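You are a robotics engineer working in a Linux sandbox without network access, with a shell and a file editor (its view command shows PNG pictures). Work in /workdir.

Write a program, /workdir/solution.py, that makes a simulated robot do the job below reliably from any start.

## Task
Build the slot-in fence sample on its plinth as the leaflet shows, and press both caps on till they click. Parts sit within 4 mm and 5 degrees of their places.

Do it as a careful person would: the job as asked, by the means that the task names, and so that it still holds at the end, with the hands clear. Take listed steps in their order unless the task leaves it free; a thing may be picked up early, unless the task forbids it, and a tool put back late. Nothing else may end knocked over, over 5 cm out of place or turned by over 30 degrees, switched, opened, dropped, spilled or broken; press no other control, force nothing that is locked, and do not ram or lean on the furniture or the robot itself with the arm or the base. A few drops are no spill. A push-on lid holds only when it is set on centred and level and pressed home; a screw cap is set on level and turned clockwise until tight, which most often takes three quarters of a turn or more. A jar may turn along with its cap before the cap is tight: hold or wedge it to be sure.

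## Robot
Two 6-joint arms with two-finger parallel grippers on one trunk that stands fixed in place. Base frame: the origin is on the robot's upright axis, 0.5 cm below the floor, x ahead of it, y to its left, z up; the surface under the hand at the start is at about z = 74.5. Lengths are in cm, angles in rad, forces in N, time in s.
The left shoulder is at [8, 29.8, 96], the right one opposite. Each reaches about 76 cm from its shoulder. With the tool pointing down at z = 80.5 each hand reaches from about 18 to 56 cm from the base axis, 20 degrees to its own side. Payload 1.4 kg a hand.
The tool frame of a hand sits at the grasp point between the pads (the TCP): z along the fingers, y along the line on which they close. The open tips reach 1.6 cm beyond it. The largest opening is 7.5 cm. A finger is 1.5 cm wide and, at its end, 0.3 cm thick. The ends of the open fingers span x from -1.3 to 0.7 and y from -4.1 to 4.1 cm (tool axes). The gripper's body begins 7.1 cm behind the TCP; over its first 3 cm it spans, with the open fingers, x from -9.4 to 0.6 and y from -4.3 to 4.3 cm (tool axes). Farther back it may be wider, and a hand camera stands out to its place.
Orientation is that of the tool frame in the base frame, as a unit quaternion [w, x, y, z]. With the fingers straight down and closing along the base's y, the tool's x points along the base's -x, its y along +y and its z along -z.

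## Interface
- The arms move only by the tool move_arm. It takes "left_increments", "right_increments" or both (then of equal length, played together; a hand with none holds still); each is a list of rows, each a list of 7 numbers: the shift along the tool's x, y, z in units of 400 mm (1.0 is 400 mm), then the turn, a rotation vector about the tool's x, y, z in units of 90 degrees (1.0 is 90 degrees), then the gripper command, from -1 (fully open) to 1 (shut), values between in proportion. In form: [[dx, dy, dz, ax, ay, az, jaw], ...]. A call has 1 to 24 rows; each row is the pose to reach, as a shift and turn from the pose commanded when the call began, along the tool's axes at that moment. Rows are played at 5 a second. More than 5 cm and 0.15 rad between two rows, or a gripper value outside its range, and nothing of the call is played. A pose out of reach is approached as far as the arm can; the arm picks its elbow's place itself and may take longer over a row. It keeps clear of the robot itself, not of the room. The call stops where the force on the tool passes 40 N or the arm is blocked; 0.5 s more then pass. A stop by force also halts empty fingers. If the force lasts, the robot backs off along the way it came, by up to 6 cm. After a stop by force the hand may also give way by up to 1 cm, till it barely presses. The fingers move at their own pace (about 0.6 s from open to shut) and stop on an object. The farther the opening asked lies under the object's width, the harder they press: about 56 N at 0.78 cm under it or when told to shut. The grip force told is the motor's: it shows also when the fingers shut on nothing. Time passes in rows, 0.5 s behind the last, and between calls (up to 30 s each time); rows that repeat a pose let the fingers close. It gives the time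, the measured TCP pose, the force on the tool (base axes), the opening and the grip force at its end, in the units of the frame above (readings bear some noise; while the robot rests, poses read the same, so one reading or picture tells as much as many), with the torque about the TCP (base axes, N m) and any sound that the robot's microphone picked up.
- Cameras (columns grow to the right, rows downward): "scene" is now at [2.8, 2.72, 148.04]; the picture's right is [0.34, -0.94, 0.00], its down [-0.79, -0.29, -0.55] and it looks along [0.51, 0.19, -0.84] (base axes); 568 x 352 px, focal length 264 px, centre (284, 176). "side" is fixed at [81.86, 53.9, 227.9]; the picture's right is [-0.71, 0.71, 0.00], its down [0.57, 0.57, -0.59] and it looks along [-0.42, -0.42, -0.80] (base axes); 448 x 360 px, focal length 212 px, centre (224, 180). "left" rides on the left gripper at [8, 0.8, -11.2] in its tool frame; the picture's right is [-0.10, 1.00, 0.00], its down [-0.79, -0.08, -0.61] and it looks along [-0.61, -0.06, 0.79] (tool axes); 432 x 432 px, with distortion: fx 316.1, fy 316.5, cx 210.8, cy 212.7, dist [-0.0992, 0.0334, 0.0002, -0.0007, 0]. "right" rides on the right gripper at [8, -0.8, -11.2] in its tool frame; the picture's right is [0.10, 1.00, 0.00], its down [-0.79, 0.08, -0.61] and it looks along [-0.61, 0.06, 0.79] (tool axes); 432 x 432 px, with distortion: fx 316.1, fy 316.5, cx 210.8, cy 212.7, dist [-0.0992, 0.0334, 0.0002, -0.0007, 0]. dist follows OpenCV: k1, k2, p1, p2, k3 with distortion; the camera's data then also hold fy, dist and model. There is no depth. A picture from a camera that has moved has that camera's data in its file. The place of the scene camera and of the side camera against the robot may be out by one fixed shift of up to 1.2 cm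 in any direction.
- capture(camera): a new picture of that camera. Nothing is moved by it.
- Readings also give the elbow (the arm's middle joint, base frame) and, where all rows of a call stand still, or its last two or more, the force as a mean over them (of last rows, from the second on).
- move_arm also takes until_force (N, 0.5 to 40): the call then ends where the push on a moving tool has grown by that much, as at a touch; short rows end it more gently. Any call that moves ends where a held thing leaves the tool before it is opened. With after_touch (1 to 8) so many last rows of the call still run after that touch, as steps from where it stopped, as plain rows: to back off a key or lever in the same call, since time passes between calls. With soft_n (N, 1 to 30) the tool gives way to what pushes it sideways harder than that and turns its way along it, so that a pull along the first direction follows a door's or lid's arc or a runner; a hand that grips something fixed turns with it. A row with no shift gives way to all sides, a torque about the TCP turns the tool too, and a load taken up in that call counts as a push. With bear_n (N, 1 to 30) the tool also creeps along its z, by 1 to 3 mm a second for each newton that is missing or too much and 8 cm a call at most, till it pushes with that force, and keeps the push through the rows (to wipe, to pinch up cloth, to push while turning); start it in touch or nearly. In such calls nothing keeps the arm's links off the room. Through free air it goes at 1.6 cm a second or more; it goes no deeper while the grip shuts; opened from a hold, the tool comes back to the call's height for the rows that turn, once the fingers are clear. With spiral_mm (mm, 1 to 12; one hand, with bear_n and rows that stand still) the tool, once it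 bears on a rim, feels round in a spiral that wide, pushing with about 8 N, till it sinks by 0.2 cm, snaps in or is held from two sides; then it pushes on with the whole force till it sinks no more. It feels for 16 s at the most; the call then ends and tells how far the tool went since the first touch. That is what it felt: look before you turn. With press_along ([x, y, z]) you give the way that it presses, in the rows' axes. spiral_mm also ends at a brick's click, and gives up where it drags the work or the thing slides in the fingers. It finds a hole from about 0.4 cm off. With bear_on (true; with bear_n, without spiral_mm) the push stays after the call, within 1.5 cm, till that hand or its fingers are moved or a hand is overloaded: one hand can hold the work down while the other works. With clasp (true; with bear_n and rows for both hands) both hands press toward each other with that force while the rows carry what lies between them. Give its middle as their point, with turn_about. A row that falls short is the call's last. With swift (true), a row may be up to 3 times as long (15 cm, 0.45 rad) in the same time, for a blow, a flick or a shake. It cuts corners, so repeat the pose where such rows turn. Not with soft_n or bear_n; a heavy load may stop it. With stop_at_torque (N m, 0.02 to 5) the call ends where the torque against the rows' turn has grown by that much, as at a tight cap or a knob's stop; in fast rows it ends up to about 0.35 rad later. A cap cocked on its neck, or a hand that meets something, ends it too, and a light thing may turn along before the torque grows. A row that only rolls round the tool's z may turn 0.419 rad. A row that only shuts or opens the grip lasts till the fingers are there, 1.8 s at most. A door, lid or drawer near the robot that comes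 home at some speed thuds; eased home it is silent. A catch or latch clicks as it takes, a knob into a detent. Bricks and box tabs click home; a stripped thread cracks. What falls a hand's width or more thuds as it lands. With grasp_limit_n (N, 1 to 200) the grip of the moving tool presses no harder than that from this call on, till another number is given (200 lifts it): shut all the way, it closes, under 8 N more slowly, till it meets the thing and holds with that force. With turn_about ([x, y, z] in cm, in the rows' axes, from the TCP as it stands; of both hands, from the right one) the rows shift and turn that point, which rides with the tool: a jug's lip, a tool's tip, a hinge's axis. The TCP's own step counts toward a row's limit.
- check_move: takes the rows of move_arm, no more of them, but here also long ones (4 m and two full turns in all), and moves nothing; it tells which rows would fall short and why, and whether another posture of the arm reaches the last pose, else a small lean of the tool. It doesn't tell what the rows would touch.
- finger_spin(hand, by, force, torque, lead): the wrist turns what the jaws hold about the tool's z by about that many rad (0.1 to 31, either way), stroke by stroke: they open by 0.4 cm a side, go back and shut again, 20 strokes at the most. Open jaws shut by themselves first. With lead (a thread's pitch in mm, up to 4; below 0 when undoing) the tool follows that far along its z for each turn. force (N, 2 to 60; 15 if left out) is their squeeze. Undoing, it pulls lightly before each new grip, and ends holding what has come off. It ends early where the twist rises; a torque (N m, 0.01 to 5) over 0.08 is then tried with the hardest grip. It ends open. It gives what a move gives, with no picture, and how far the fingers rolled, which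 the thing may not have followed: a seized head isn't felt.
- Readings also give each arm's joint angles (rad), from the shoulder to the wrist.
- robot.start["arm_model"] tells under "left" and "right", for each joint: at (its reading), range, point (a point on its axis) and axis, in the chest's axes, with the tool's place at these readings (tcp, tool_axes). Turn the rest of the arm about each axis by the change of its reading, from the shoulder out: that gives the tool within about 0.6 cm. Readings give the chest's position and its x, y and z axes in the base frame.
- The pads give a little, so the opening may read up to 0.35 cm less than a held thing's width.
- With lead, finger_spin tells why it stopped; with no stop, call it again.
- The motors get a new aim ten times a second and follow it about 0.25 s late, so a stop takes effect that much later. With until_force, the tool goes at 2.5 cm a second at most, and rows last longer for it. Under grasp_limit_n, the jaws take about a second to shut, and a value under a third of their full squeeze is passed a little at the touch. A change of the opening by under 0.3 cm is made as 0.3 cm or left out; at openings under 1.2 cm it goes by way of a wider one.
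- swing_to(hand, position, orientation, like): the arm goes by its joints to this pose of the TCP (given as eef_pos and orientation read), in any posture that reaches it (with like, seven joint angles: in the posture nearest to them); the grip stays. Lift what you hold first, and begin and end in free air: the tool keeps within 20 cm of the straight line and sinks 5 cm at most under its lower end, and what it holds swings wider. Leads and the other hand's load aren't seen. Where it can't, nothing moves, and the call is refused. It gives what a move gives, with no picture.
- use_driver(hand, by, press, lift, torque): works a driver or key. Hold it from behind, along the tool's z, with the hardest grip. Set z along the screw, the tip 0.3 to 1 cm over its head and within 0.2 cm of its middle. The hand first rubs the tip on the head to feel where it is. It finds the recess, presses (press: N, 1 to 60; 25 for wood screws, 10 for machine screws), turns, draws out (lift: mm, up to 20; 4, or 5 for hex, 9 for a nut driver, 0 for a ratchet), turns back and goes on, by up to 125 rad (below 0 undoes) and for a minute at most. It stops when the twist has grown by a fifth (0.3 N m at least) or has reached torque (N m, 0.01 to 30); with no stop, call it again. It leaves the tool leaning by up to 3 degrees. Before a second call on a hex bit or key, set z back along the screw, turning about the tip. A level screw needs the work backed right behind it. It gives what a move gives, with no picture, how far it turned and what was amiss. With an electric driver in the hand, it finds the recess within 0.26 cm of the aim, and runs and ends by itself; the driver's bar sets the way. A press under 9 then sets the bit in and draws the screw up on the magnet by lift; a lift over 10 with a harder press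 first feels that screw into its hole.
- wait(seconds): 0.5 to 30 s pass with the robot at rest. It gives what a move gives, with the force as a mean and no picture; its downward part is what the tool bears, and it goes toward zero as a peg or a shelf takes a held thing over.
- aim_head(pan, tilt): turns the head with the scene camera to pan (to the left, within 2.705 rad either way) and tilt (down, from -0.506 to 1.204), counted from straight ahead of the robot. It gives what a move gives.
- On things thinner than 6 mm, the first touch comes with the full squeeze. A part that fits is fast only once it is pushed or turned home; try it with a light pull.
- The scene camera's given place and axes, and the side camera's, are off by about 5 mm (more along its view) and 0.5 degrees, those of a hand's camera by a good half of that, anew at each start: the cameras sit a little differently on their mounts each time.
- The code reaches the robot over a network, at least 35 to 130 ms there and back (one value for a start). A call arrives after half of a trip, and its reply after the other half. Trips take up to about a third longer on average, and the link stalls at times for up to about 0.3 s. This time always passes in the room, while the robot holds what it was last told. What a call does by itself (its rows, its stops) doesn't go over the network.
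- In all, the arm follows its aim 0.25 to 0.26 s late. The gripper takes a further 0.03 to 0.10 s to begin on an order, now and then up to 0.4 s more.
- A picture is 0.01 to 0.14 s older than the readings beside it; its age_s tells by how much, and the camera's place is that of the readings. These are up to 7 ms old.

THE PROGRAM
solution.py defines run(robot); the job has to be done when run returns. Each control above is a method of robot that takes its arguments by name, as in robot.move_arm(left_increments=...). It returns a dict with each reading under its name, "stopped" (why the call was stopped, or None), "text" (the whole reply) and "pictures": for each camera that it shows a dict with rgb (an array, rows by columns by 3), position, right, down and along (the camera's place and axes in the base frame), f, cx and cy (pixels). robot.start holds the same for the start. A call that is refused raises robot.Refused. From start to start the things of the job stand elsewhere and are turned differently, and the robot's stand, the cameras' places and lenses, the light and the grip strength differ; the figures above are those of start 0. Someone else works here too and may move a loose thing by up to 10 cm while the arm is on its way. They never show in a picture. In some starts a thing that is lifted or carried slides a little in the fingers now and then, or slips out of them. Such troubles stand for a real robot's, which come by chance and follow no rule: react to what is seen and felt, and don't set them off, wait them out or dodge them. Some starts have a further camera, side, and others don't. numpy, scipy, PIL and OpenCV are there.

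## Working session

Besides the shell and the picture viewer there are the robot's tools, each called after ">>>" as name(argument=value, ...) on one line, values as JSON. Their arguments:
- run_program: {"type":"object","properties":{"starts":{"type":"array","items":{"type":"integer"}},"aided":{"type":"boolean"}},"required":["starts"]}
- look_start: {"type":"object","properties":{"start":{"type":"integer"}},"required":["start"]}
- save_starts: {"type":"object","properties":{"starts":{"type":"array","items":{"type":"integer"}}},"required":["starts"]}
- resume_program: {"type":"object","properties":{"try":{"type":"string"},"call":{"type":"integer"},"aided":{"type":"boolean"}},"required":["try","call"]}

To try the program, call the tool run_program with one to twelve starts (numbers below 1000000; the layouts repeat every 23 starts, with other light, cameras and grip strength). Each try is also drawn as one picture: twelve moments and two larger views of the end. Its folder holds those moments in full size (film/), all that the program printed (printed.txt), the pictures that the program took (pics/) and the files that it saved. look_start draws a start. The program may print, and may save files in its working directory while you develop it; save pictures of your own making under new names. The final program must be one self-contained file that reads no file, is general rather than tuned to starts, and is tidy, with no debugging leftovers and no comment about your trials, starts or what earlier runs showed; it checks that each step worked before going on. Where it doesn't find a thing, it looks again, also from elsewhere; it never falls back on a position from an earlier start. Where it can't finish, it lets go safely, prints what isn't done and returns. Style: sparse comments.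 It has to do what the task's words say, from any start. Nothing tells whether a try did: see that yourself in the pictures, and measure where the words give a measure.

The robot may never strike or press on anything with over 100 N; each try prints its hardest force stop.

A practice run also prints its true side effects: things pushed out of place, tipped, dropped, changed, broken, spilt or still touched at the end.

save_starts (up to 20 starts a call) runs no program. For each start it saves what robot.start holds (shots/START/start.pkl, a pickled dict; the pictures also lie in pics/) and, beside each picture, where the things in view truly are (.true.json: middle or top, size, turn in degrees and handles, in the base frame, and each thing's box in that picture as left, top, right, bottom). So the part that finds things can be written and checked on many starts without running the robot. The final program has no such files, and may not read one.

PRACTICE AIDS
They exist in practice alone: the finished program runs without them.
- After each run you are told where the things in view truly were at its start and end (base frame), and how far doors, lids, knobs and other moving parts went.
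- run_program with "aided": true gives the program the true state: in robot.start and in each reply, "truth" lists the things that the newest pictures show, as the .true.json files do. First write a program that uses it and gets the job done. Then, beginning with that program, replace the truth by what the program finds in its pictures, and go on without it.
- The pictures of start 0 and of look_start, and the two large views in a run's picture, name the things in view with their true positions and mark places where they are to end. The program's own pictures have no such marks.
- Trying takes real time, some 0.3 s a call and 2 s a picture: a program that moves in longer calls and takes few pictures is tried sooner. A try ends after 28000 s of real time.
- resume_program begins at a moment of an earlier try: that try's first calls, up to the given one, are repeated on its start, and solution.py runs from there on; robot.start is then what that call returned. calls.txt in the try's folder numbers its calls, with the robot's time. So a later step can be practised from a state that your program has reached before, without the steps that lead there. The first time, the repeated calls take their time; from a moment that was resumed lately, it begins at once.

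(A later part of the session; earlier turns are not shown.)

```bash
cd /workdir; cat src/e_skill.py
```

```text
# ---------------------------------------------------------------- looking, picking up and handing over

PARKED = {'left': np.array([-1.4, -.2, 1.7, 1.2, QUARTER, 0]), 'right': np.array([-1.1, -.2, 1.7, 1.2, QUARTER, 0])}
LYING_DOUBT = np.array([.25, .25, .01, .001, .001, .03])
HELD_DOUBT = np.array([.15, .02, .15, .004, .02, .004])
SPARE = 1.8


def grips(kind, size):
    """All the ways to hold a part: tool poses in its frame, their costs, and its width between the fingers."""
    half, out = SHAPES[kind].half * size, []
    for close, enter, free in itertools.permutations(range(3)):
        if kind == 'cap' and enter == 2:
            ways = grid([1], range(-180, 180, 10), (-1.2, 0, 1.2))
        elif kind != 'cap' and free == half.argmax():
            ways = grid((1, -1), range(-50, 51, 10), (-6, -4, -2, 0, 2, 4, 6) if kind != 'post' else (0, 3, 6, 8))
        else:
            continue
        for (side, lean, along), flip in itertools.product(ways, (1, -1)):
            z, y = -side * np.eye(3)[enter], flip * np.eye(3)[close]
            pinch = along * size * np.eye(3)[free] + (half[enter] - (.7 if kind == 'cap' else .8)) * z
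            T = pose(pinch, np.c_[np.cross(y, z), y, z] @ turn(1, deg(lean))) @ pose([-.15, 0, .45 - TIP])
            cost = .3 * abs(apply(T, .7 * UP)[free]) if kind == 'cap' else .05 * abs(along) + (lean / 70) ** 2
            out.append((T, cost, 2 * half[close]))
    poses, costs, widths = map(np.array, zip(*out))
    body = hand_balls('left', 0.)[FINGER_BALLS:]
    clear = (box_distance(apply(poses, body[:, :3]), np.eye(4), half) - body[:, 3]).min(1) > 1.2
    return poses[clear], costs[clear], widths[clear]


class Worker:
    def __init__(self, robot):
        self.robot, self.rng = robot, np.random.default_rng(0)
        self.world = w = World(table=74.)
        self.body = Body(robot, w)
        for hand in SIDE:
            w.mount[hand] = inv(read_pose(robot.start, hand)) @ View(w, hand, robot.start['pictures'][hand]).given

    def picture(self, camera):
        return View(self.world, camera, self.robot.capture(camera=camera)['pictures'][camera])

    def look(self, camera, *things):
        """Takes a picture and fits the fence and these parts to it. Tells for each part what came of it."""
        w, view = self.world, self.picture(camera)
        for thing in [w.plinth] + [t for t in w.known('post') if t.on == 'plinth']:
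            if thing not in things:
                view.fit(thing, least=30)
        return [view.fit(thing) for thing in things]

    def go(self, hand, T, margin=2.5):
        """Travels to a tool pose or a posture. The other arm makes way if it has to and holds nothing."""
        w, other = self.world, OTHER[hand]
        q, room = w.reach(hand, T) if np.ndim(T) == 2 else (T, 1)
        if room < -.02:
            raise Trouble('out of reach')
        if not self.body.travel(hand, q, Space(w, hand, [w.posture(other)]), margin):
            raise Trouble('no free way')

    def park(self, *hands):
        for hand in hands:
            if norm(self.world.posture(hand) - PARKED[hand]) > .2:
                self.go(hand, PARKED[hand])

    def make_way(self, hand, postures):
        """Moves this arm toward its parking place till it is well clear of these postures of the other arm."""
        w = self.world
        way = np.linspace(w.posture(hand), PARKED[hand], 12)
        postures = [*np.linspace(w.posture(OTHER[hand]), postures[0], 4)[1:-1], *postures]
        clear = (Space(w, hand, postures, skip=w.things).clearance(way, 9.) > 3.5) & (Space(w, hand).clearance(way) > 1.5)
        if not clear[0]:
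            self.go(hand, way[clear.argmax()] if clear.any() else PARKED[hand])

    def viewpoints(self, hand, points, side, distance, spread=.3, margin=2.5, bonus=None, own=(), others=()):
        """Postures from which the hand's camera sees the points, best first; `side` points from them to the camera."""
        w, rng, n = self.world, self.rng, 9000
        away = unit(unit(side) + spread * rng.normal(size=(n, 3)) * rng.choice([1, 1, 2.2], (n, 1)))
        far = distance * np.exp(.2 * rng.normal(size=n))
        R = tool_axes(heading(-away), np.arccos(away[:, 2]), rng.uniform(-np.pi, np.pi, n))
        R = R @ rot([0, .3, 0] + rng.normal(size=(n, 3)) * [.25, .1, 0])
        tool = pose(points.mean(0) + far[:, None] * away - R @ w.mount[hand][:3, 3], R)
        Q, room = w.reach(hand, tool)
        p = apply(inv(tool @ w.mount[hand]), points)
        across, down = (p[..., k] / np.maximum(p[..., 2], 1) for k in (0, 1))
        inside = (abs(across) < .58) & (down > -.58) & ((down < -.17) | (abs(across) < .17) & (down < .2))
        score = 3 * inside.mean(1) - norm(away - unit(side), axis=1) / spread / 3 - abs(np.log(far / distance))
        score += bonus(Q) if bonus else -.1 * norm((Q - w.posture(hand)) * LEVERS, axis=1)
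        space, order = Space(w, hand, [w.posture(OTHER[hand]), *others]), []
        for some in np.array_split(np.argsort(-score)[room[np.argsort(-score)] > .06], 20):
            if len(order) < 40 and len(some):
                order += list(some[space.clearance(Q[some]) > margin][:40])
        screens = [(inv(w.place(t) @ pose(R=w.size * np.eye(3))), t.shape.solids) for t in w.known() if t not in own]
        screens += [(inv(T), solids) for T, solids in arm_solids(w, OTHER[hand])]
        for k in order:
            eye = apply(tool[k], w.mount[hand][:3, 3])
            hidden = np.any([crossed(apply(T, eye), apply(T, points), solids, .1) for T, solids in screens], 0)
            score[k] -= 3 * (hidden & inside[k]).mean()
        return Q[sorted(order, key=lambda k: -score[k])]

    def face(self, hand, points, side, distance, margin=2.5, **options):
        """Brings the hand's camera to where it sees the points."""
        w = self.world
        self.body.spread(hand, FULL_OPEN)
        for q in self.viewpoints(hand, points, side, distance, margin=margin, **options)[:4]:
            if self.body.travel(hand, q, Space(w, hand, [w.posture(OTHER[hand])]), margin):
                return
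        raise Trouble('no place to look from')

    def calibrate(self, hand):
        """Looks at the plinth from unlike postures, which tells the errors of the arm and of its camera."""
        w, used = self.world, []

        def unlike(Q):
            return min(len(used), 1) * .8 * norm(Q[:, None] - np.array(used or [Q[0]]), axis=-1).min(1).clip(max=1.3)

        for _ in range(11):
            points = apply(w.place(w.plinth), w.size * grid((-13, 0, 13), (-4, 4), [3]))
            side = unit(shoulder(hand) - points.mean(0)) + UP
            self.face(hand, points, side, 32, margin=3. if used else 5., spread=.6 if used else .2, bonus=unlike, own=[w.plinth])
            if self.look(hand, w.plinth)[0]:
                used.append(w.posture(hand))
            if len(used) == 7:
                return self.park(hand)
        raise Trouble('the plinth is not made out by the ' + hand + ' camera')

    def rate(self, hand, thing, holds, widths, course):
        """What it costs to bring a part through these poses with each grip, the hand coming or going at the last."""
        w, tools = self.world, np.array(course)[:, None] @ holds
        Q, room = w.reach(hand, np.r_[tools, tools[-1:] @ pose(-5 * UP)])
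        room, free = room.min(0), np.zeros(len(holds))
        for width in np.unique(widths):
            some, balls = (widths == width) & (room > .03), hand_balls(hand, width + SPARE)
            balls[:, 3] += np.clip(-.1 * balls[:, 2], 0, .5)
            space = Space(w, hand, skip=[thing], balls=balls)
            free[some] = np.where(space.clearance(Q[:, some]).min(0) > .02, space.clearance(Q[:, some], 1.).min(0), 0)
        return np.where(free > .2, 4 * np.maximum(.25 - room, 0) + np.maximum(1 - free, 0), np.inf)

    def meeting(self, thing, giver, holds, widths, first, final):
        """The cheapest hand-over: its cost, the two grips, and where the part is held for it."""
        w, rng, taker, n = self.world, self.rng, OTHER[giver], 2500
        pairs = grid(*[np.argsort(cost)[:min(70, np.isfinite(cost).sum())] for cost in (first, final)]).astype(int).reshape(-1, 2)
        best, tried = (np.inf,), 0
        for a, b in sorted(pairs, key=lambda pair: first[pair[0]] + final[pair[1]]):
            if first[a] + final[b] > best[0] or tried > 40:
                break
            A, B = hand_balls(giver, widths[a] + SPARE), hand_balls(taker, widths[b] + SPARE)
            D = pose(grid([0], [0], (0, 2, 4, 0, 0))) @ inv(holds[a]) @ holds[b] @ pose(grid([0], [0], (0, 0, 0, -2, -4)))
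            apart = (ball_distance(apply(D, B[:, :3]), A[:, :3], A[:, 3]) - B[:, 3]).min()
            if apart < .8:
                continue
            tried += 1
            T = w.place(w.plinth) @ pose(rng.uniform([-15, -26, 9], [30, -13, 22], (n, 3)), Rotation.random(n, rng).as_matrix())
            (Qa, room_a), (Qb, room_b) = (w.reach(hand, np.array([T @ holds[k], T @ holds[k] @ pose(-7 * UP)]))
                                          for hand, k in ((giver, a), (taker, b)))
            room = np.minimum(room_a, room_b).min(0)
            way = norm((Qa[0] - solve(giver, w.place(thing) @ holds[a])[0]) * LEVERS, axis=1)
            cost = first[a] + final[b] + max(1.5 - apart, 0) + 3 * np.maximum(.3 - room, 0) + .3 * way
            for k in [k for k in np.argsort(cost) if room[k] > .08 and cost[k] < best[0]][:12]:
                sides = ((giver, Qa, Qb, np.r_[A, part_balls(thing, inv(holds[a]), w.size)]), (taker, Qb, Qa, B))
                bodies = [arm_balls(hand, Q[0, k], balls[FINGER_BALLS:len(B)]) for hand, Q, _, balls in sides]
                if min(Space(w, hand, skip=[thing], balls=balls).clearance(Q[:, k]).min() for hand, Q, _, balls in sides) > 2.5 \
                        and (ball_distance(bodies[0][0], *bodies[1]) - bodies[0][1]).min() > 1.5:
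                    best = cost[k], a, b, T[k]
                    break
        return best

    def take(self, thing, hand, hold, width, back, tip=np.eye(4)):
        """Closes in on a part in stages, looking at each, and grips it. `tip` is how it tips as the fingers shut."""
        w, body = self.world, self.body
        doubt = HELD_DOUBT if thing.on in SIDE else LYING_DOUBT
        body.spread(hand, FULL_OPEN)
        for stage, distance in enumerate(back):
            T = w.place(thing) @ tip @ hold @ pose(-distance * UP)
            self.go(hand, T) if stage == 0 else body.line(hand, T, step=2.5)
            body.spread(hand, width + SPARE + 2 * abs(tip[1, 2]))
            w.loosen(thing, doubt, .6 * (stage == 0))
            if not self.look(hand, thing)[0]:
                raise Trouble(f'the {thing.kind} is not where it was')
        body.line(hand, w.place(thing) @ tip @ hold, step=1.)
        at = inv(w.frame(hand)) @ w.place(thing) @ tip
        opening = body.grip(hand, 0)
        print('  took', thing.kind, hand, 'off', (hold @ at)[:3, 3], 'opening', opening, width)  # DEV
        if not -.5 < opening - width < .25:
            raise Trouble(f'the grip missed the {thing.kind}')
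        k = abs(at[1, :3]).argmax()
        at = pose(R=rot(np.cross(at[:3, k] * np.sign(at[1, k]), Y))) @ at
        w.put(thing, hand, pose(at[:3, 3] * [1, 0, 1], at[:3, :3]), [.2, .08, .2, .01, .025, .01])

    def pick(self, thing, hand, hold, width, tip):
        w, T = self.world, self.world.place(thing) @ tip @ hold
        far = np.arange(5, 14)
        Q, room = w.reach(hand, T @ pose(-far[:, None] * UP))
        last = max(np.cumprod((room > .03) & (Space(w, hand, skip=[thing]).clearance(Q) > 1)).sum() - 1, 0)
        self.make_way(OTHER[hand], [Q[last], solve(hand, T)[0]])
        self.take(thing, hand, hold, width, (far[last], 5 if thing.kind == 'post' else 4), tip)
        self.body.line(hand, shifted(w.frame(hand), 4 * UP))

    def tool_for(self, thing, T):
        return T @ inv(self.world.local(thing))

    def hand_over(self, thing, T, hold, width):
        w, giver, taker = self.world, thing.on, OTHER[thing.on]
        self.make_way(taker, [solve(giver, self.tool_for(thing, T))[0]])
        self.go(giver, self.tool_for(thing, T))
        self.take(thing, taker, hold, width, (7, 4))
        self.body.grip(giver, w.opening[giver] + SPARE)
        self.body.line(giver, w.frame(giver) @ pose(-7 * UP))

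    def fetch(self, thing, courses):
        """Gets a part into a hand that can bring it along one of the courses."""
        w, T, plans = self.world, self.world.place(thing), []
        holds, costs, widths = grips(thing.kind, w.size)
        final = {hand: costs + np.min([self.rate(hand, thing, holds, widths, c) for c in courses], 0) for hand in SIDE}
        for angle in deg([0, 10, -10, 18, -18, 26, -26, 34, -34] if thing.kind in STACK else [0]):
            if min([plan[0] for plan in plans], default=np.inf) < 1.7 + 4 * abs(angle):
                break
            tip, shallow = pose(R=turn(0, angle)), holds @ pose(-3.2 * angle ** 2 * UP)
            tip[:3, 3] = T[2, :3] * ((abs((T @ tip)[2, :3]) - abs(T[2, :3])) @ thing.shape.half) * w.size
            for hand in SIDE:
                first = self.rate(hand, thing, shallow, widths + 2 * abs(tip[1, 2]), [shifted(T @ tip, 4 * UP), T @ tip])
                first += costs + 4 * abs(angle)
                a = (first + final[hand]).argmin()
                plan = first[a] + final[hand][a], a, None, None
                if plan[0] > 2:
                    plan = min(plan, self.meeting(thing, hand, holds, widths, first + 1, final[OTHER[hand]]), key=lambda p: p[0])
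                if plan[0] < np.inf:
                    plans.append((*plan, (hand, shallow[plan[1]], widths[plan[1]], tip)))
        if not plans:
            raise Trouble('no way to take it')
        cost, a, b, place, how = min(plans, key=lambda plan: plan[0])
        print('fetch', thing.kind, T[:3, 3], 'cost %.2f' % cost, how[0], 'tip %.0f' % np.degrees(np.arcsin(how[3][1, 2])), None if b is None else place[:3, 3])  # DEV
        self.pick(thing, *how)
        if b is not None:
            self.hand_over(thing, place, holds[b], widths[b])

    def best_course(self, thing, courses):
        w = self.world
        costs = [self.rate(thing.on, thing, inv(w.local(thing))[None], np.array([w.opening[thing.on] - 1]), c)[0] for c in courses]
        return int(np.argmin(costs))
```

```bash
cd /workdir; cat src/g_job.py; cat src/z_dev.py; cat src/x3.py
```

```text
# ---------------------------------------------------------------- the job

POST_MIDDLE = SOCKET_FLOOR + POST_LENGTH / 2
HEIGHTS = np.array([BAR_THICK if kind == 'rail' else SLAT_HEIGHT for kind in STACK])
LEVELS = SOCKET_FLOOR + FOOT + np.cumsum(HEIGHTS) - HEIGHTS / 2
CAP_LEVEL = POST_TOP - CAP_DEPTH + CAP_HEIGHT / 2
# Ways in. Each row: tilt along and across the plinth (degrees), the low corner's shift toward its two walls, its depth.
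POST_ENTRY = [(9, 9, -.5, -.5, -.8), (9, 9, -.5, -.5, .7), (9, 9, .6, .6, .9), (4, 4, .6, .6, 1.1), (0, 0, .5, .5, 1.3),
              (0, 0, 0, 0, 2.6)]
BAR_ENTRY = [(5, 22, -.25, -.7, -.8), (5, 22, -.25, -.7, .8), (5, 22, .25, -.7, .8), (0, 22, .25, -.7, .8),
             (0, 22, 0, .45, .8), (0, 14, 0, .55, .8), (0, 0, 0, .55, 1.), (0, 0, 0, 0, 1.4)]
CAP_ENTRY = [(9, 9, -.5, -.5, -.7), (9, 9, -.5, -.5, .6), (9, 9, .5, .5, .7), (4, 4, .5, .5, .7), (0, 0, .5, .5, .7),
             (0, 0, 0, 0, .7)]
GENTLY = .8


class Fitting:
    """A way into a close fit: tilted, so that one corner dips in first, leans on its walls and guides the rest."""

    def __init__(self, world, kind, mouth, spin, low):
        self.world, self.kind, self.mouth, self.spin, self.low = world, kind, mouth, pose(R=spin), np.array([*low, 0.])
        self.entry = {'post': POST_ENTRY, 'cap': CAP_ENTRY}.get(kind, BAR_ENTRY)

    def at(self, pitch=0., roll=0., along=0., across=0., depth=0.):
        half = (SHAPES[self.kind].half + BEVEL * (self.kind != 'cap')) * self.world.size
        corner, shift = self.low * half, self.low * [along, across, 0] * (-1 if self.kind == 'cap' else 1)
        lean = turn(1, deg(pitch) * self.low[0]) @ turn(0, -deg(roll) * self.low[1])
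        return self.mouth() @ pose(corner + shift - depth * UP, lean) @ pose(half * UP - corner) @ self.spin

    def above(self, height=0.):
        return shifted(self.at(*self.entry[0]), height * UP)


class Builder(Worker):
    def posts(self):
        return sorted([t for t in self.world.known('post') if t.on == 'plinth'], key=lambda t: t.scaled[0])

    def slot(self, level):
        """The pose midway between the posts at a height."""
        w = self.world
        a, b = (apply(w.place(post), w.size * (level - POST_MIDDLE) * UP) for post in self.posts())
        return pose((a + b) / 2, turn(2, heading(b - a)))

    def bring(self, thing, fittings, depths):
        """Fetches a part and holds it over its place. Gives the fitting chosen, and the arm's postures along it."""
        w = self.world
        courses = [[f.above(1.7), f.at(*f.entry[1])] + [f.at(depth=d) for d in depths] for f in fittings]
        if thing.on not in SIDE:
            self.fetch(thing, courses)
        k = self.best_course(thing, courses)
        ahead = [solve(thing.on, self.tool_for(thing, T))[0] for T in courses[k]]
        self.make_way(OTHER[thing.on], ahead)
        self.go(thing.on, ahead[0], 1.5)
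        self.body.line(thing.on, self.tool_for(thing, fittings[k].above(.5)))
        print('low', fittings[k].low, 'grip', thing.on, inv(w.local(thing))[:3, 2:].T.ravel())  # DEV
        return fittings[k], ahead

    def watch(self, thing, fitting, views, ahead):
        """Has both hands' cameras tell where the part is over its place."""
        w, hand, eye = self.world, thing.on, OTHER[thing.on]
        w.loosen(thing, HELD_DOUBT, .4)
        for post in self.posts():
            w.doubt(post.slot, [.03, .03, .001, .003, .003, .008])
        before = inv(fitting.mouth()) @ w.place(thing)  # DEV
        for points, side, distance in views:
            self.face(eye, apply(fitting.mouth(), points * w.size), fitting.mouth()[:3, :3] @ side, distance,
                      spread=.25, own=[thing, w.plinth, *self.posts()], others=ahead)
            self.look(eye, thing)
            print('  obs', off(self, thing, fitting.mouth() @ before)); before = inv(fitting.mouth()) @ w.place(thing)  # DEV

    def enter(self, thing, fitting):
        """Eases a part in. Gives how deep it got."""
        w, hand = self.world, thing.on
        path = [self.tool_for(thing, fitting.at(*row)) for row in fitting.entry for _ in range(2)]
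        self.body.line(hand, path[0], step=.6)
        self.body.line(hand, *path[2:], step=.6, push=GENTLY)
        return -(inv(fitting.at()) @ w.place(thing))[2, 3]

    def withdraw(self, thing, fitting, depth):
        """Lifts a part off in short steps with a shake, so that no post is drawn along."""
        for depth in np.linspace(depth, -1.3, 2 + int((depth + 1.3) / 1.2))[1:]:
            self.body.settle(thing.on, self.tool_for(thing, fitting.at(depth=depth)), push=0.)

    def insert(self, thing, fittings, depths, views, need):
        for _ in range(3):
            fitting, ahead = self.bring(thing, fittings, depths)
            self.watch(thing, fitting, views(SIDE[OTHER[thing.on]]), ahead)
            practise(self, thing, fitting)  # DEV
            depth = self.enter(thing, fitting)
            print('DEPTH', depth, off(self, thing, fitting.at()))  # DEV
            if depth > need:
                return fitting
            self.look(OTHER[thing.on], thing)  # DEV
            self.withdraw(thing, fitting, depth)
        raise Trouble(f'the {thing.kind} does not go in')

    def set_post(self, end):
        w, body = self.world, self.body
        post = w.held('left') or w.held('right') or max([t for t in w.known('post') if t.on == 'table'], key=lambda t: end * (inv(w.place(w.plinth)) @ w.place(t))[0, 3])

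        def mouth():
            return w.place(w.plinth) @ pose(w.size * np.array([end * SOCKET_X, 0, SOCKET_TOP]))

        def views(eye):
            points = grid((-2, 2), (-2, 2), (-2, 2, 6))
            return [(points, [-.7 * eye, -.7, .6], 21)]

        depth = w.size * (SOCKET_TOP - SOCKET_FLOOR)
        fittings = [Fitting(w, 'post', mouth, turn(2, spin), low) for spin in (0, np.pi) for low in grid((1, -1), (1, -1))]
        fitting, hand = self.insert(post, fittings, [depth], views, 2.), post.on
        print('down', off(self, post, fitting.at(depth=depth)))  # DEV
        T = w.frame(hand)
        w.put(post, 'plinth', fitting.spin, [.05, .05, .03, .003, .003, .012], [end * SOCKET_X, 0, POST_MIDDLE])
        body.spread(hand, w.opening[hand] + SPARE)
        body.line(hand, T, T, T, T @ pose(-7 * UP))
        self.look(OTHER[hand], post)
        print('end', near(self, post))  # DEV

    def slide_in(self, level):
        w, body, kind = self.world, self.body, STACK[level]
        bar = w.held('left') or w.held('right') or min([t for t in w.known(kind) if t.on == 'table'], key=lambda t: w.place(t)[0, 3])

        def views(eye):
            return [(grid(-eye * np.array([12, 9, -9]), (-2, 2), (-2, 2)), [-eye, 0, .7], 27)]

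        depth = w.size * (POST_TOP + HEIGHTS[level] / 2 - LEVELS[level])
        fittings = [Fitting(w, kind, lambda: self.slot(POST_TOP), turn(2, spin), low) for spin in (0, np.pi) for low in grid((1, -1), (1, -1))]
        fitting, hand = self.insert(bar, fittings, np.linspace(0, depth - 2.2, 3), views, .7), bar.on
        body.line(hand, self.tool_for(bar, shifted(self.slot(LEVELS[level]), 1.2 * UP) @ fitting.spin), step=1.1, push=GENTLY / 2)
        print('down', off(self, bar, fitting.at(depth=depth - 1.2)), body.reply[hand + '_wrist_force'])  # DEV
        T = w.frame(hand)
        body.grip(hand, w.opening[hand] + .7)
        w.put(bar, 'plinth', fitting.spin, [.1, .07, .1, .02, .003, .004], LEVELS[level] * UP)
        body.line(hand, T @ pose(-6 * UP))
        self.look(hand, bar)
        print('end', off(self, bar, fitting.at(depth=depth)), near(self, bar), truths(self, 'post'))  # DEV

    def press_cap(self, end):
        w, body, post = self.world, self.body, self.posts()[end > 0]
        cap = w.held('left') or w.held('right') or max([t for t in w.known('cap') if t.on == 'table'], key=lambda t: end * (inv(w.place(w.plinth)) @ w.place(t))[0, 3])

        def mouth():
            return w.place(post) @ pose(w.size * POST_LENGTH / 2 * UP) @ inv(post.at)

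        def views(eye):
            points = grid((-2.5, 2.5), (-2.5, 2.5), (-4, 0, 2))
            return [(points, [-eye, -.2, .3], 17), (points, [0, -1, .3], 17)]

        fittings = [Fitting(w, 'cap', mouth, turn(2, k * QUARTER), low) for k in range(4) for low in grid((1, -1), (1, -1))]
        fitting, hand = self.insert(cap, fittings, [w.size * CAP_DEPTH], views, .2), cap.on
        checkpoint(self, 'capon%d' % end)  # DEV
        T = self.tool_for(cap, fitting.at(depth=w.size * CAP_DEPTH))
        for force in (0, 5, 10, 15, 20, 25, 30):
            body.follow(hand, [solve(hand, T)[0]] * 3, push=np.linspace(max(force - 5, 0), force, 4)[1:])
            text = body.reply['text'].split('head pan')[1]
            self.look(OTHER[hand], cap)
            print(force, off(self, cap, fitting.at()), near(self, cap), body.reply[hand + '_wrist_force'], text)  # DEV
        body.follow(hand, [solve(hand, T)[0]] * 6, push=np.linspace(25, 0, 6))
        body.follow(hand, [solve(hand, T)[0]] * 2, push=-1.5)
        self.look(OTHER[hand], cap)
        print('pull', off(self, cap, fitting.at()), near(self, cap), body.reply[hand + '_wrist_force'])  # DEV
        w.put(cap, 'plinth', fitting.spin, [.15, .15, .1, .01, .01, .02], [end * SOCKET_X, 0, CAP_LEVEL])
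        body.spread(hand, w.opening[hand] + SPARE)
        body.line(hand, T, T, T, T @ pose(-7 * UP))
        self.look(OTHER[hand], cap)
        print('end', off(self, cap, fitting.at()), near(self, cap), truths(self, 'post'), truths(self, 'plinth'))  # DEV
import pickle, copy, time, traceback
KIND={'fence plinth':'plinth','grooved post':'post','fence rail':'rail','larch slat':'larch','teal slat':'teal','pyramid cap':'cap'}
np.set_printoptions(precision=2,suppress=True,linewidth=220)
LOG=dict(looks=[],moves=[])
class Spy:
    def __init__(s,robot): s.r=robot; s.start=robot.start; s.Refused=robot.Refused; s.n=0; s.truth=[]
    def __getattr__(s,name):
        def call(**kw):
            r=getattr(s.r,name)(**kw); s.n+=1
            if r.get('truth'): s.truth=r['truth']
            odd={k:v for k,v in r.items() if ' hand' in k or 'sound' in k or 'hear' in k}
            if r.get('stopped') or odd: print('   !',s.n,r.get('stopped'),odd)
            return r
        return call
_match=View.match
def match(s,thing,edges,*args):
    s.last=None; ok=_match(s,thing,edges,*args); a=s.last
    if a and hasattr(s,'fits'):
        s.fits.append((ok,{k:v for k,v in a.items() if k in('u','agree','found')})); s.notes.append('%s%s n%d s%.1f %.2f z%.0f'%('+' if (edges&thing.shape.ends).any() else '| '+thing.kind,'' if ok else '!',len(a['u']),a['sigma'],a['support'],a['z']))
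    return ok
View.match=match
_picture=Worker.picture
def picture(s,camera):
    pic=s.robot.capture(camera=camera)['pictures'][camera]; v=View(s.world,camera,pic); v.fits=[]; v.notes=[]
    LOG['looks'].append(dict(n=s.robot.n,cam=camera,pic={**pic,'rgb':cv2.imencode('.jpg',pic['rgb'],[cv2.IMWRITE_JPEG_QUALITY,96,cv2.IMWRITE_JPEG_SAMPLING_FACTOR,cv2.IMWRITE_JPEG_SAMPLING_FACTOR_444])[1]},world=__import__('zlib').compress(pickle.dumps(state(s.world)),1),fits=v.fits,notes=v.notes,truth=s.robot.truth))
    return v
Worker.picture=picture
def state(w): return dict(x=w.x,L=np.linalg.cholesky(w.P+1e-14*np.eye(len(w.x))).astype(np.float32),q=w.q,way=w.way,opening=w.opening,mount=w.mount,fixtures=w.fixtures,things=[{k:v for k,v in t.__dict__.items() if k!='shape'} for t in w.things])
def restore(w,d):
    for k,v in d.items():
        if k!='things': setattr(w,k,v)
    w.P=w.L.astype(float)@w.L.T.astype(float)
    for t,e in zip(w.things,d['things']): t.__dict__.update(e)
    return w
_look=Worker.look
def look(s,camera,*things):
    out=_look(s,camera,*things); print('  look',len(LOG['looks'])-1,'@',s.robot.n,camera[0],' '.join(LOG['looks'][-1]['notes'])); return out
Worker.look=look
_play=Body.play
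def play(s,hand,aims,**kw):
    q0=s.world.q[hand]; a0=s.aim[hand]
    try: _play(s,hand,aims,**kw)
    finally: LOG['moves'].append(dict(n=s.robot.n,h=hand,q0=q0,a0=a0,aims=np.array(aims),q=s.world.q[hand],way=s.way[hand],F=s.reply[hand+'_wrist_force'],kw=kw,op=s.world.opening[hand],expect=s.lag.expect(hand,s.world.posture(hand),s.way[hand],s.load(hand)),clock=s.reply['clock']))
Body.play=play
def save(job):
    pickle.dump(LOG,open('log.pkl','wb'))
T0=time.time()
def checkpoint(job,name):
    b=job.body
    pickle.dump(dict(world=state(job.world),body=dict(aim=b.aim,jaw=b.jaw,way=b.way,unsure=b.unsure),lag=b.lag.__dict__,n=job.robot.n,name=name),open(name+'.pkl','wb')); print('CHECKPOINT',name,job.robot.n,'clock',b.reply['clock'],'real %.0f'%(time.time()-T0))
def resume(job):
    if 'SAVED' not in globals(): return None
    import base64,zlib
    d=pickle.loads(zlib.decompress(base64.b64decode(SAVED))); restore(job.world,d['world']); job.body.__dict__.update(d['body']); job.body.lag.__dict__.update(d['lag']); job.robot.n=d['n']
    return d['name']
def from_truth(job):
    w=job.world; job.park('left','right'); job.picture('scene')
    for t in job.robot.truth:
        k=KIND.get(t['name'])
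        if k: w.put_on_table([a for a in w.things if a.kind==k and not a.on][0],pose(t['centre'],turn(2,deg(t['yaw']))),.3,.02)
        if 'leaflet' in t['name']: w.fixtures.append((pose(t['centre'],turn(2,deg(t['yaw']))@turn(0,-.61))@pose([0,5,0]),np.array([t['size'][0]/2,5.3,t['size'][2]*.62])))
    job.look('scene',w.plinth)
def off(job,thing,T):
    D=inv(T)@job.world.place(thing); return 'off mm %s deg %s'%(10*D[:3,3],np.degrees(rotvec(D[:3,:3])))
def near(job,thing):
    p=job.world.place(thing)[:3,3]; c=[t for t in job.robot.truth if KIND.get(t['name'])==thing.kind]
    if not c: return ''
    t=min(c,key=lambda t:norm(p-t['centre'])); return 'true %s y%s t%s'%(t['centre'],t['yaw'],t['tilt'])
def truths(job,kind):
    return [(t['centre'],t['yaw'],t['tilt'],t['foot_top_z']) for t in job.robot.truth if KIND.get(t['name'])==kind]
def run(robot):
    spy=Spy(robot)
    if 'SAVED' in globals(): spy.start={**robot.start,'pictures':{h:dict(right=X,down=Y,along=UP,position=X,f=1,cx=0,cy=0,rgb=np.ones((9,9,3))) for h in SIDE}}
    job=Builder(spy)
    try: experiment(job)
    except Exception: traceback.print_exc(file=__import__('sys').stdout)
    save(job)
REPEAT={}
def practise(job,thing,f):
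    w,body,hand=job.world,job.body,thing.on; mouth=f.mouth; n=REPEAT[thing.kind].pop(0) if REPEAT.get(thing.kind) else 0
    for k in range(n):
        err=job.rng.uniform(-1,1,6)*[.25,.25,.3,.015,.015,.015]; f.mouth=lambda:mouth()@twist(err)
        try: job.enter(thing,f)
        except Trouble as e: print(e)
        f.mouth=mouth
        print(' try',k,'err',np.round(err*[10,10,10,57,57,57],1),off(job,thing,f.at()))
        if thing.kind=='cap' or (inv(f.at())@w.place(thing))[2,3]>-.7: w.loosen(thing,HELD_DOUBT/2,.1); job.look(OTHER[hand],thing); print('     seen',off(job,thing,f.at()))
        job.withdraw(thing,f,-(inv(f.at())@w.place(thing))[2,3]); body.line(hand,job.tool_for(thing,f.above(1.5)),job.tool_for(thing,f.above(.5)),step=1.)
        if k%3==2: before=w.place(thing); w.loosen(thing,HELD_DOUBT,.2); job.look(OTHER[hand],thing); print('     moved',off(job,thing,before))
REPEAT={'post':[9,9],'rail':[9,6],'cap':[9,9]}
def experiment(job):
    w,body=job.world,job.body
    if not resume(job):
        from_truth(job)
        for h in SIDE: job.calibrate(h)
        print('size',w.size,'table',w.table); checkpoint(job,'cal')
    for sx in (-1,1)[len(job.posts()):]:
        job.set_post(sx); checkpoint(job,'post%d'%sx)
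    for level in range(sum(t.on=='plinth' and t.kind in STACK for t in w.things),7):
        job.slide_in(level); checkpoint(job,'bar%d'%level)
    for sx in (-1,1):
        job.press_cap(sx); checkpoint(job,'cap%d'%sx)
    print('lag',body.lag.x[:48].reshape(8,6)*1000,body.lag.x[48:])
```

```bash
cd /workdir; cat tools/lib.py; cat tools/show.py; cat tools/plan.py; cat tools/stats.py; cat tools/q6.py; cat tools/moves.py; cat tools/mont.py; cat tools/crop.py; cat src/x6.py; ls runs; ls runs/021 | head -30; ls shots/0 shots/0/pics; cat shots/0/pics/*scene*.true.json | head -c 3500; df -h /workdir | tail -1
```

```text
import glob,pickle,os,sys,time
_src=''.join(open(f).read() for f in sorted(glob.glob('/workdir/src/[a-g]_*.py')))
open('/tmp/fence.py','w').write(_src); sys.path.insert(0,'/tmp')
from fence import *
np.set_printoptions(precision=3,suppress=True,linewidth=220)
KIND={'fence plinth':'plinth','grooved post':'post','fence rail':'rail','larch slat':'larch','teal slat':'teal','pyramid cap':'cap'}
def meas(r,h):
    w,x,y,z=r[h+'_orientation']; return pose(r[h+'_eef_pos'],Rotation.from_quat([x,y,z,w]).as_matrix())
def take(w,r):
    for h in SIDE: w.moved(h,np.delete(np.array(r[h+'_joint angles']),2)); w.opening[h]=r[h+'_opening']
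def decode(p): return {**p,'rgb':cv2.imdecode(p['rgb'],1)} if p['rgb'].ndim<3 else p
def canvas(v,sc=2): return cv2.resize((255*(v.rgb[...,::-1].clip(0,255)/255)**.7).astype(np.uint8),None,fx=sc,fy=sc,interpolation=cv2.INTER_CUBIC)
def dots(im,l,ok,sc=2):
    for p,a,f in zip(l['u'],l['agree'],l['found']): cv2.circle(im,tuple(np.round((p+.5)*sc-.5).astype(int)),0,((0,255,0) if ok else (255,200,0)) if a else (0,0,255) if f else (255,0,255),2)
def sheet(ims,cols,out='/workdir/v/a.png'):
    h=max(i.shape[0] for i in ims);w=max(i.shape[1] for i in ims); M=np.zeros((-(-len(ims)//cols)*h,cols*w,3),np.uint8)
    for k,i in enumerate(ims): M[k//cols*h:k//cols*h+i.shape[0],k%cols*w:k%cols*w+i.shape[1]]=i
    cv2.imwrite(out,M)
import zlib
def load(run): return pickle.load(open(f'/workdir/runs/{run}/log.pkl','rb'))
def world_of(l):
    d=pickle.loads(zlib.decompress(l['world'])); w=World(74.)
    for k,v in d.items():
        if k!='things': setattr(w,k,v)
    w.P=w.L.astype(float)@w.L.T.astype(float)
    for t,e in zip(w.things,d['things']): t.__dict__.update(e)
    return w
def view_of(l): w=world_of(l); return w,View(w,l['cam'],decode(l['pic']))
from lib import *
# show.py run cols scale rows(0=all) looks...
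L=pickle.load(open(f'/workdir/runs/{sys.argv[1]}/log.pkl','rb'))['looks']; sc=float(sys.argv[3]); ims=[]
for k in sys.argv[5:]:
    l=L[int(k)]; im=cv2.imdecode(l['pic']['rgb'],1)[...,::-1]; im=cv2.resize((255*(im/255)**.7).astype(np.uint8),None,fx=sc,fy=sc,interpolation=cv2.INTER_CUBIC)
    if not os.environ.get('RAW'):
        for ok,a in l['fits']: dots(im,a,ok,sc)
    cv2.putText(im,k+l['cam'][0],(3,16),0,.6,(0,255,255),2); ims.append(im[:int(int(sys.argv[4])*sc) or None])
sheet(ims,int(sys.argv[2]))
from lib import *
os.chdir('/workdir'); from stats import truth
class R: pass
def setup(i):
    r=R(); r.start=pickle.load(open(f'shots/{i}/start.pkl','rb')); job=Worker(r); w=job.world; T=truth(i)
    p=[t for t in T if 'plinth' in t['name']][0]; w.x[w.slots['size']]=p['size'][0]/34; w.x[w.slots['table']]=p['foot_top_z'][0]
    for t in T:
        k=KIND.get(t['name'])
        if k: w.put_on_table([a for a in w.things if a.kind==k and not a.on][0],pose(t['centre'],turn(2,deg(t['yaw']))),.3,.02)
    return job,w
def plan(job,thing,courses):
    import io,contextlib
    job.pick=job.hand_over=lambda *a:None; o=io.StringIO()
    try:
        with contextlib.redirect_stdout(o): job.fetch(thing,courses)
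    except Trouble: return thing.kind[0]+' XXX'
    t=o.getvalue().split('cost')[1].split(); return '%s %s%s%.1f%s'%(thing.kind[0],'D' if t[-1]=='None' else 'H',t[1][0],float(t[0]),'' if int(t[3])==0 else '/'+t[3])
if __name__=='__main__':
  for i in map(int,sys.argv[1:]):
    job,w=setup(i); P=w.place(w.plinth); s=w.size; out=[]; t0=time.time()
    for sx in (-1,1):
        c=[t for t in w.known('post') if t.on=='table']
        if not c: out.append('?'); continue
        post=min(c,key=lambda t:-sx*(inv(P)@w.place(t))[0,3]); at=np.array([sx*SOCKET_X,0,SOCKET_FLOOR+POST_LENGTH/2])
        out.append(plan(job,post,[[P@pose(s*at+l*UP,turn(2,k*np.pi)) for l in (5,0)] for k in (0,1)])); w.put(post,'plinth',pose(),[.1]*6,at)
    z=SOCKET_FLOOR+FOOT
    for kind in STACK:
        c=[t for t in w.known(kind) if t.on=='table']; h=SHAPES[kind].half[2]+BEVEL
        if c:
            bar=min(c,key=lambda t:w.place(t)[0,3])
            out.append(plan(job,bar,[[P@pose(l*UP,turn(2,k*np.pi)) for l in np.linspace(s*(POST_TOP+h)+2.5,s*(z+h)+2.2,4)] for k in (0,1)])); w.put(bar,'plinth',pose(),[.1]*6,(z+h)*UP)
        else: out.append('?')
        z+=2*h
    for sx in (-1,1):
        c=[t for t in w.known('cap') if t.on=='table']
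        if not c: out.append('?'); continue
        cap=min(c,key=lambda t:-sx*(inv(P)@w.place(t))[0,3]); at=np.array([sx*SOCKET_X,0,POST_TOP+.2])
        out.append(plan(job,cap,[[P@pose(s*at+l*UP,turn(2,k*QUARTER)) for l in (3,0)] for k in range(4)])); w.put(cap,'plinth',pose(),[.1]*6,at)
    print(i,' | '.join(out),'%.0fs'%(time.time()-t0),flush=True)
import json,glob,pickle,numpy as np
def truth(i):
    seen={}
    for c in ['scene','side','left','right']:
        try: t=json.load(open(f'shots/{i}/pics/000_{c}.true.json'))
        except: continue
        for th in t['things']:
            seen[(th['name'],tuple(th['centre']))]=th
    return list(seen.values())
if __name__=='__main__':
  for i in range(25):
    s=pickle.load(open(f'shots/{i}/start.pkl','rb'))
    T=truth(i)
    print('==',i,list(s['pictures']),s['left_eef_pos'],s['right_eef_pos'],s['chest position'],s['pictures']['scene']['f'],s['pictures']['scene']['position'],s['pictures']['left']['f'])
    print('   '+' | '.join(f"{t['name'].split()[-1] if 'slat' not in t['name'] else t['name'].split()[0]} {t['centre'][0]:.0f},{t['centre'][1]:.0f} y{t['yaw']:.0f}"+(f" T{t['tilt']}" if t['tilt'] else '') for t in sorted(T,key=lambda t:t['name'])))
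    print('   ',{t['name'].split()[-1]:t['size'] for t in T}, T[0]['foot_top_z'])
from plan import *
np.set_printoptions(precision=1)
print([tool_at(h,PARKED[h])[:3,3] for h in SIDE])
for i in range(40):
    job,w=setup(i); s=job.robot.start; v=View(w,'scene',s['pictures']['scene'])
    U=np.array([v.pixels(v.seen_as(t),t.shape.edges.reshape(-1,3))[[0,5,10,15,20]] for t in w.known()]).reshape(-1,2)
    L=[t for t in truth(i) if 'leaflet' in t['name']][0]
    print(i,len(w.known()),[round(float(Space(w,h,skip=[]).clearance(np.linspace(w.q[h],PARKED[h],30)).min()),1) for h in SIDE],w.frame('left')[:3,3],w.frame('right')[:2,3],'plinth',w.place(w.plinth)[:2,3],'%.0f'%np.degrees(heading(w.place(w.plinth)[:,0])),'posts',*[w.place(t)[:2,3] for t in w.known('post')],s['head pan, tilt'],U.min(0).astype(int),U.max(0).astype(int),v.extent)
from lib import *
M=pickle.load(open(f'/workdir/runs/{sys.argv[1]}/log.pkl','rb'))['moves']; a,b=int(sys.argv[2]),int(sys.argv[3]); hand=sys.argv[4]
f=lambda v:' '.join('%4.0f'%x for x in np.clip(1000*v,-999,9999))
for m in M:
    if a<=m['n']<=b and m['h']==hand:
        print('%3d r%2d'%(m['n'],len(m['aims'])),''.join('-0+'[int(k)+1] for k in m['way']),'dq',f(m['q']-m['q0']),'| lag',f(m['aims'][-1]-m['q']),'| res',f(m['aims'][-1]-m['q']-m['expect']),m['F'],'%.1f'%m['op'])
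import sys,cv2,numpy as np
# usage: mont.py out cols scale files...
out,cols,sc=sys.argv[1],int(sys.argv[2]),float(sys.argv[3])
ims=[]
for f in sys.argv[4:]:
    im=cv2.imread(f); im=cv2.resize(im,None,fx=sc,fy=sc,interpolation=cv2.INTER_CUBIC if sc>1 else cv2.INTER_AREA)
    cv2.putText(im,'/'.join(f.split('/')[-3:]).replace('pics/','')[-28:],(3,12),cv2.FONT_HERSHEY_SIMPLEX,.42,(0,255,255),1)
    ims.append(im)
h=max(i.shape[0] for i in ims);w=max(i.shape[1] for i in ims)
rows=(len(ims)+cols-1)//cols
M=np.zeros((rows*h,cols*w,3),np.uint8)
for k,i in enumerate(ims): M[k//cols*h:k//cols*h+i.shape[0],k%cols*w:k%cols*w+i.shape[1]]=i
cv2.imwrite(out,M)
import sys,cv2,numpy as np
# crop.py out gamma scale file:x0,y0,x1,y1 ...
out,g,sc=sys.argv[1],float(sys.argv[2]),float(sys.argv[3]); ims=[]
for a in sys.argv[4:]:
    f,b=a.split(':'); x0,y0,x1,y1=map(int,b.split(','))
    im=cv2.imread(f)[y0:y1,x0:x1]
    im=(255*(im/255.)**g).astype(np.uint8)
    ims.append(cv2.resize(im,None,fx=sc,fy=sc,interpolation=cv2.INTER_CUBIC))
h=max(i.shape[0] for i in ims)
cv2.imwrite(out,cv2.hconcat([cv2.copyMakeBorder(i,0,h-i.shape[0],0,4,cv2.BORDER_CONSTANT) for i in ims]))
REPEAT={'cap':[6,6],'post':[3,3]}
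def experiment(job):
    w,body=job.world,job.body
    resume(job)
    for sx in (-1,1)[len(job.posts()):]:
        job.set_post(sx); checkpoint(job,'post%d'%sx)
    for sx in (-1,1):
        job.press_cap(sx); checkpoint(job,'cap%d'%sx)
004_start0
005_start0
006_start0
007_start0
007_start6
008_start0
009_start0
010_start0
011_start0
012_start0
013_start0
014_start0
015_start0
016_start0
017_start0
018_start0
019_start0
020_start0
021_start0
shots/0:
pics
start.pkl

shots/0/pics:
000_left.json
000_left.png
000_left.true.json
000_right.json
000_right.png
000_right.true.json
000_scene.json
000_scene.png
000_scene.true.json
000_side.json
000_side.png
000_side.true.json
{"time_s": 0.0, "things": [{"name": "fence plinth", "centre": [53.3, 24.2, 77.2], "size": [33.5, 11.8, 5.4], "yaw": -76.0, "tilt": 0, "foot_top_z": [74.5, 79.9], "box": [225, 137, 326, 175]}, {"name": "grooved post", "centre": [53.1, 55.9, 85.7], "size": [3.9, 3.9, 22.4], "yaw": -74.0, "tilt": 0, "foot_top_z": [74.5, 96.9], "box": [177, 99, 203, 138]}, {"name": "grooved post", "centre": [61.6, -1.1, 85.7], "size": [3.9, 3.9, 22.4], "yaw": -93.0, "tilt": 0, "foot_top_z": [74.5, 96.9], "box": [347, 145, 364, 162]}, {"name": "fence rail", "centre": [35.7, 51.8, 75.4], "size": [19.6, 1.8, 1.8], "yaw": -75.0, "tilt": 0, "foot_top_z": [74.5, 76.3], "box": [156, 167, 210, 178]}, {"name": "larch slat", "centre": [38.4, -7.5, 76.0], "size": [19.6, 1.8, 3.0], "yaw": -94.0, "tilt": 0, "foot_top_z": [74.5, 77.5], "box": [326, 205, 395, 239]}, {"name": "larch slat", "centre": [21.1, 42.3, 76.0], "size": [19.6, 1.8, 3.0], "yaw": -49.0, "tilt": 0, "foot_top_z": [74.5, 77.5], "box": [168, 204, 215, 226]}, {"name": "larch slat", "centre": [57.0, -5.5, 76.0], "size": [19.6, 1.8, 3.0], "yaw": -76.0, "tilt": 0, "foot_top_z": [74.5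, 77.5], "box": [334, 164, 396, 176]}, {"name": "teal slat", "centre": [41.3, 51.5, 76.0], "size": [19.6, 1.8, 3.0], "yaw": -85.0, "tilt": 0, "foot_top_z": [74.5, 77.5], "box": [161, 149, 218, 169]}, {"name": "larch slat", "centre": [45.7, 58.6, 76.0], "size": [19.6, 1.8, 3.0], "yaw": -79.0, "tilt": 0, "foot_top_z": [74.5, 77.5], "box": [151, 136, 207, 152]}, {"name": "fence rail", "centre": [51.9, -10.5, 75.4], "size": [19.6, 1.8, 1.8], "yaw": -83.0, "tilt": 0, "foot_top_z": [74.5, 76.3], "box": [345, 181, 409, 198]}, {"name": "pyramid cap", "centre": [36.6, 24.5, 75.6], "size": [4.6, 4.6, 2.2], "yaw": -101.0, "tilt": 0, "foot_top_z": [74.5, 76.7], "box": [247, 186, 267, 205]}, {"name": "pyramid cap", "centre": [41.7, 14.3, 75.6], "size": [4.6, 4.6, 2.2], "yaw": -83.0, "tilt": 0, "foot_top_z": [74.5, 76.7], "box": [284, 183, 301, 200]}, {"name": "fence sample leaflet", "centre": [70.4, 33.5, 86.8], "size": [38.9, 17.8, 24.6], "yaw": -73.0, "tilt": 0, "foot_top_z": [74.5, 99.1], "box": [212, 50, 329, 136]}]}/dev/vda        252G  1.8G   80G   3% /ls: cannot access 'runs/021': No such file or directory
```

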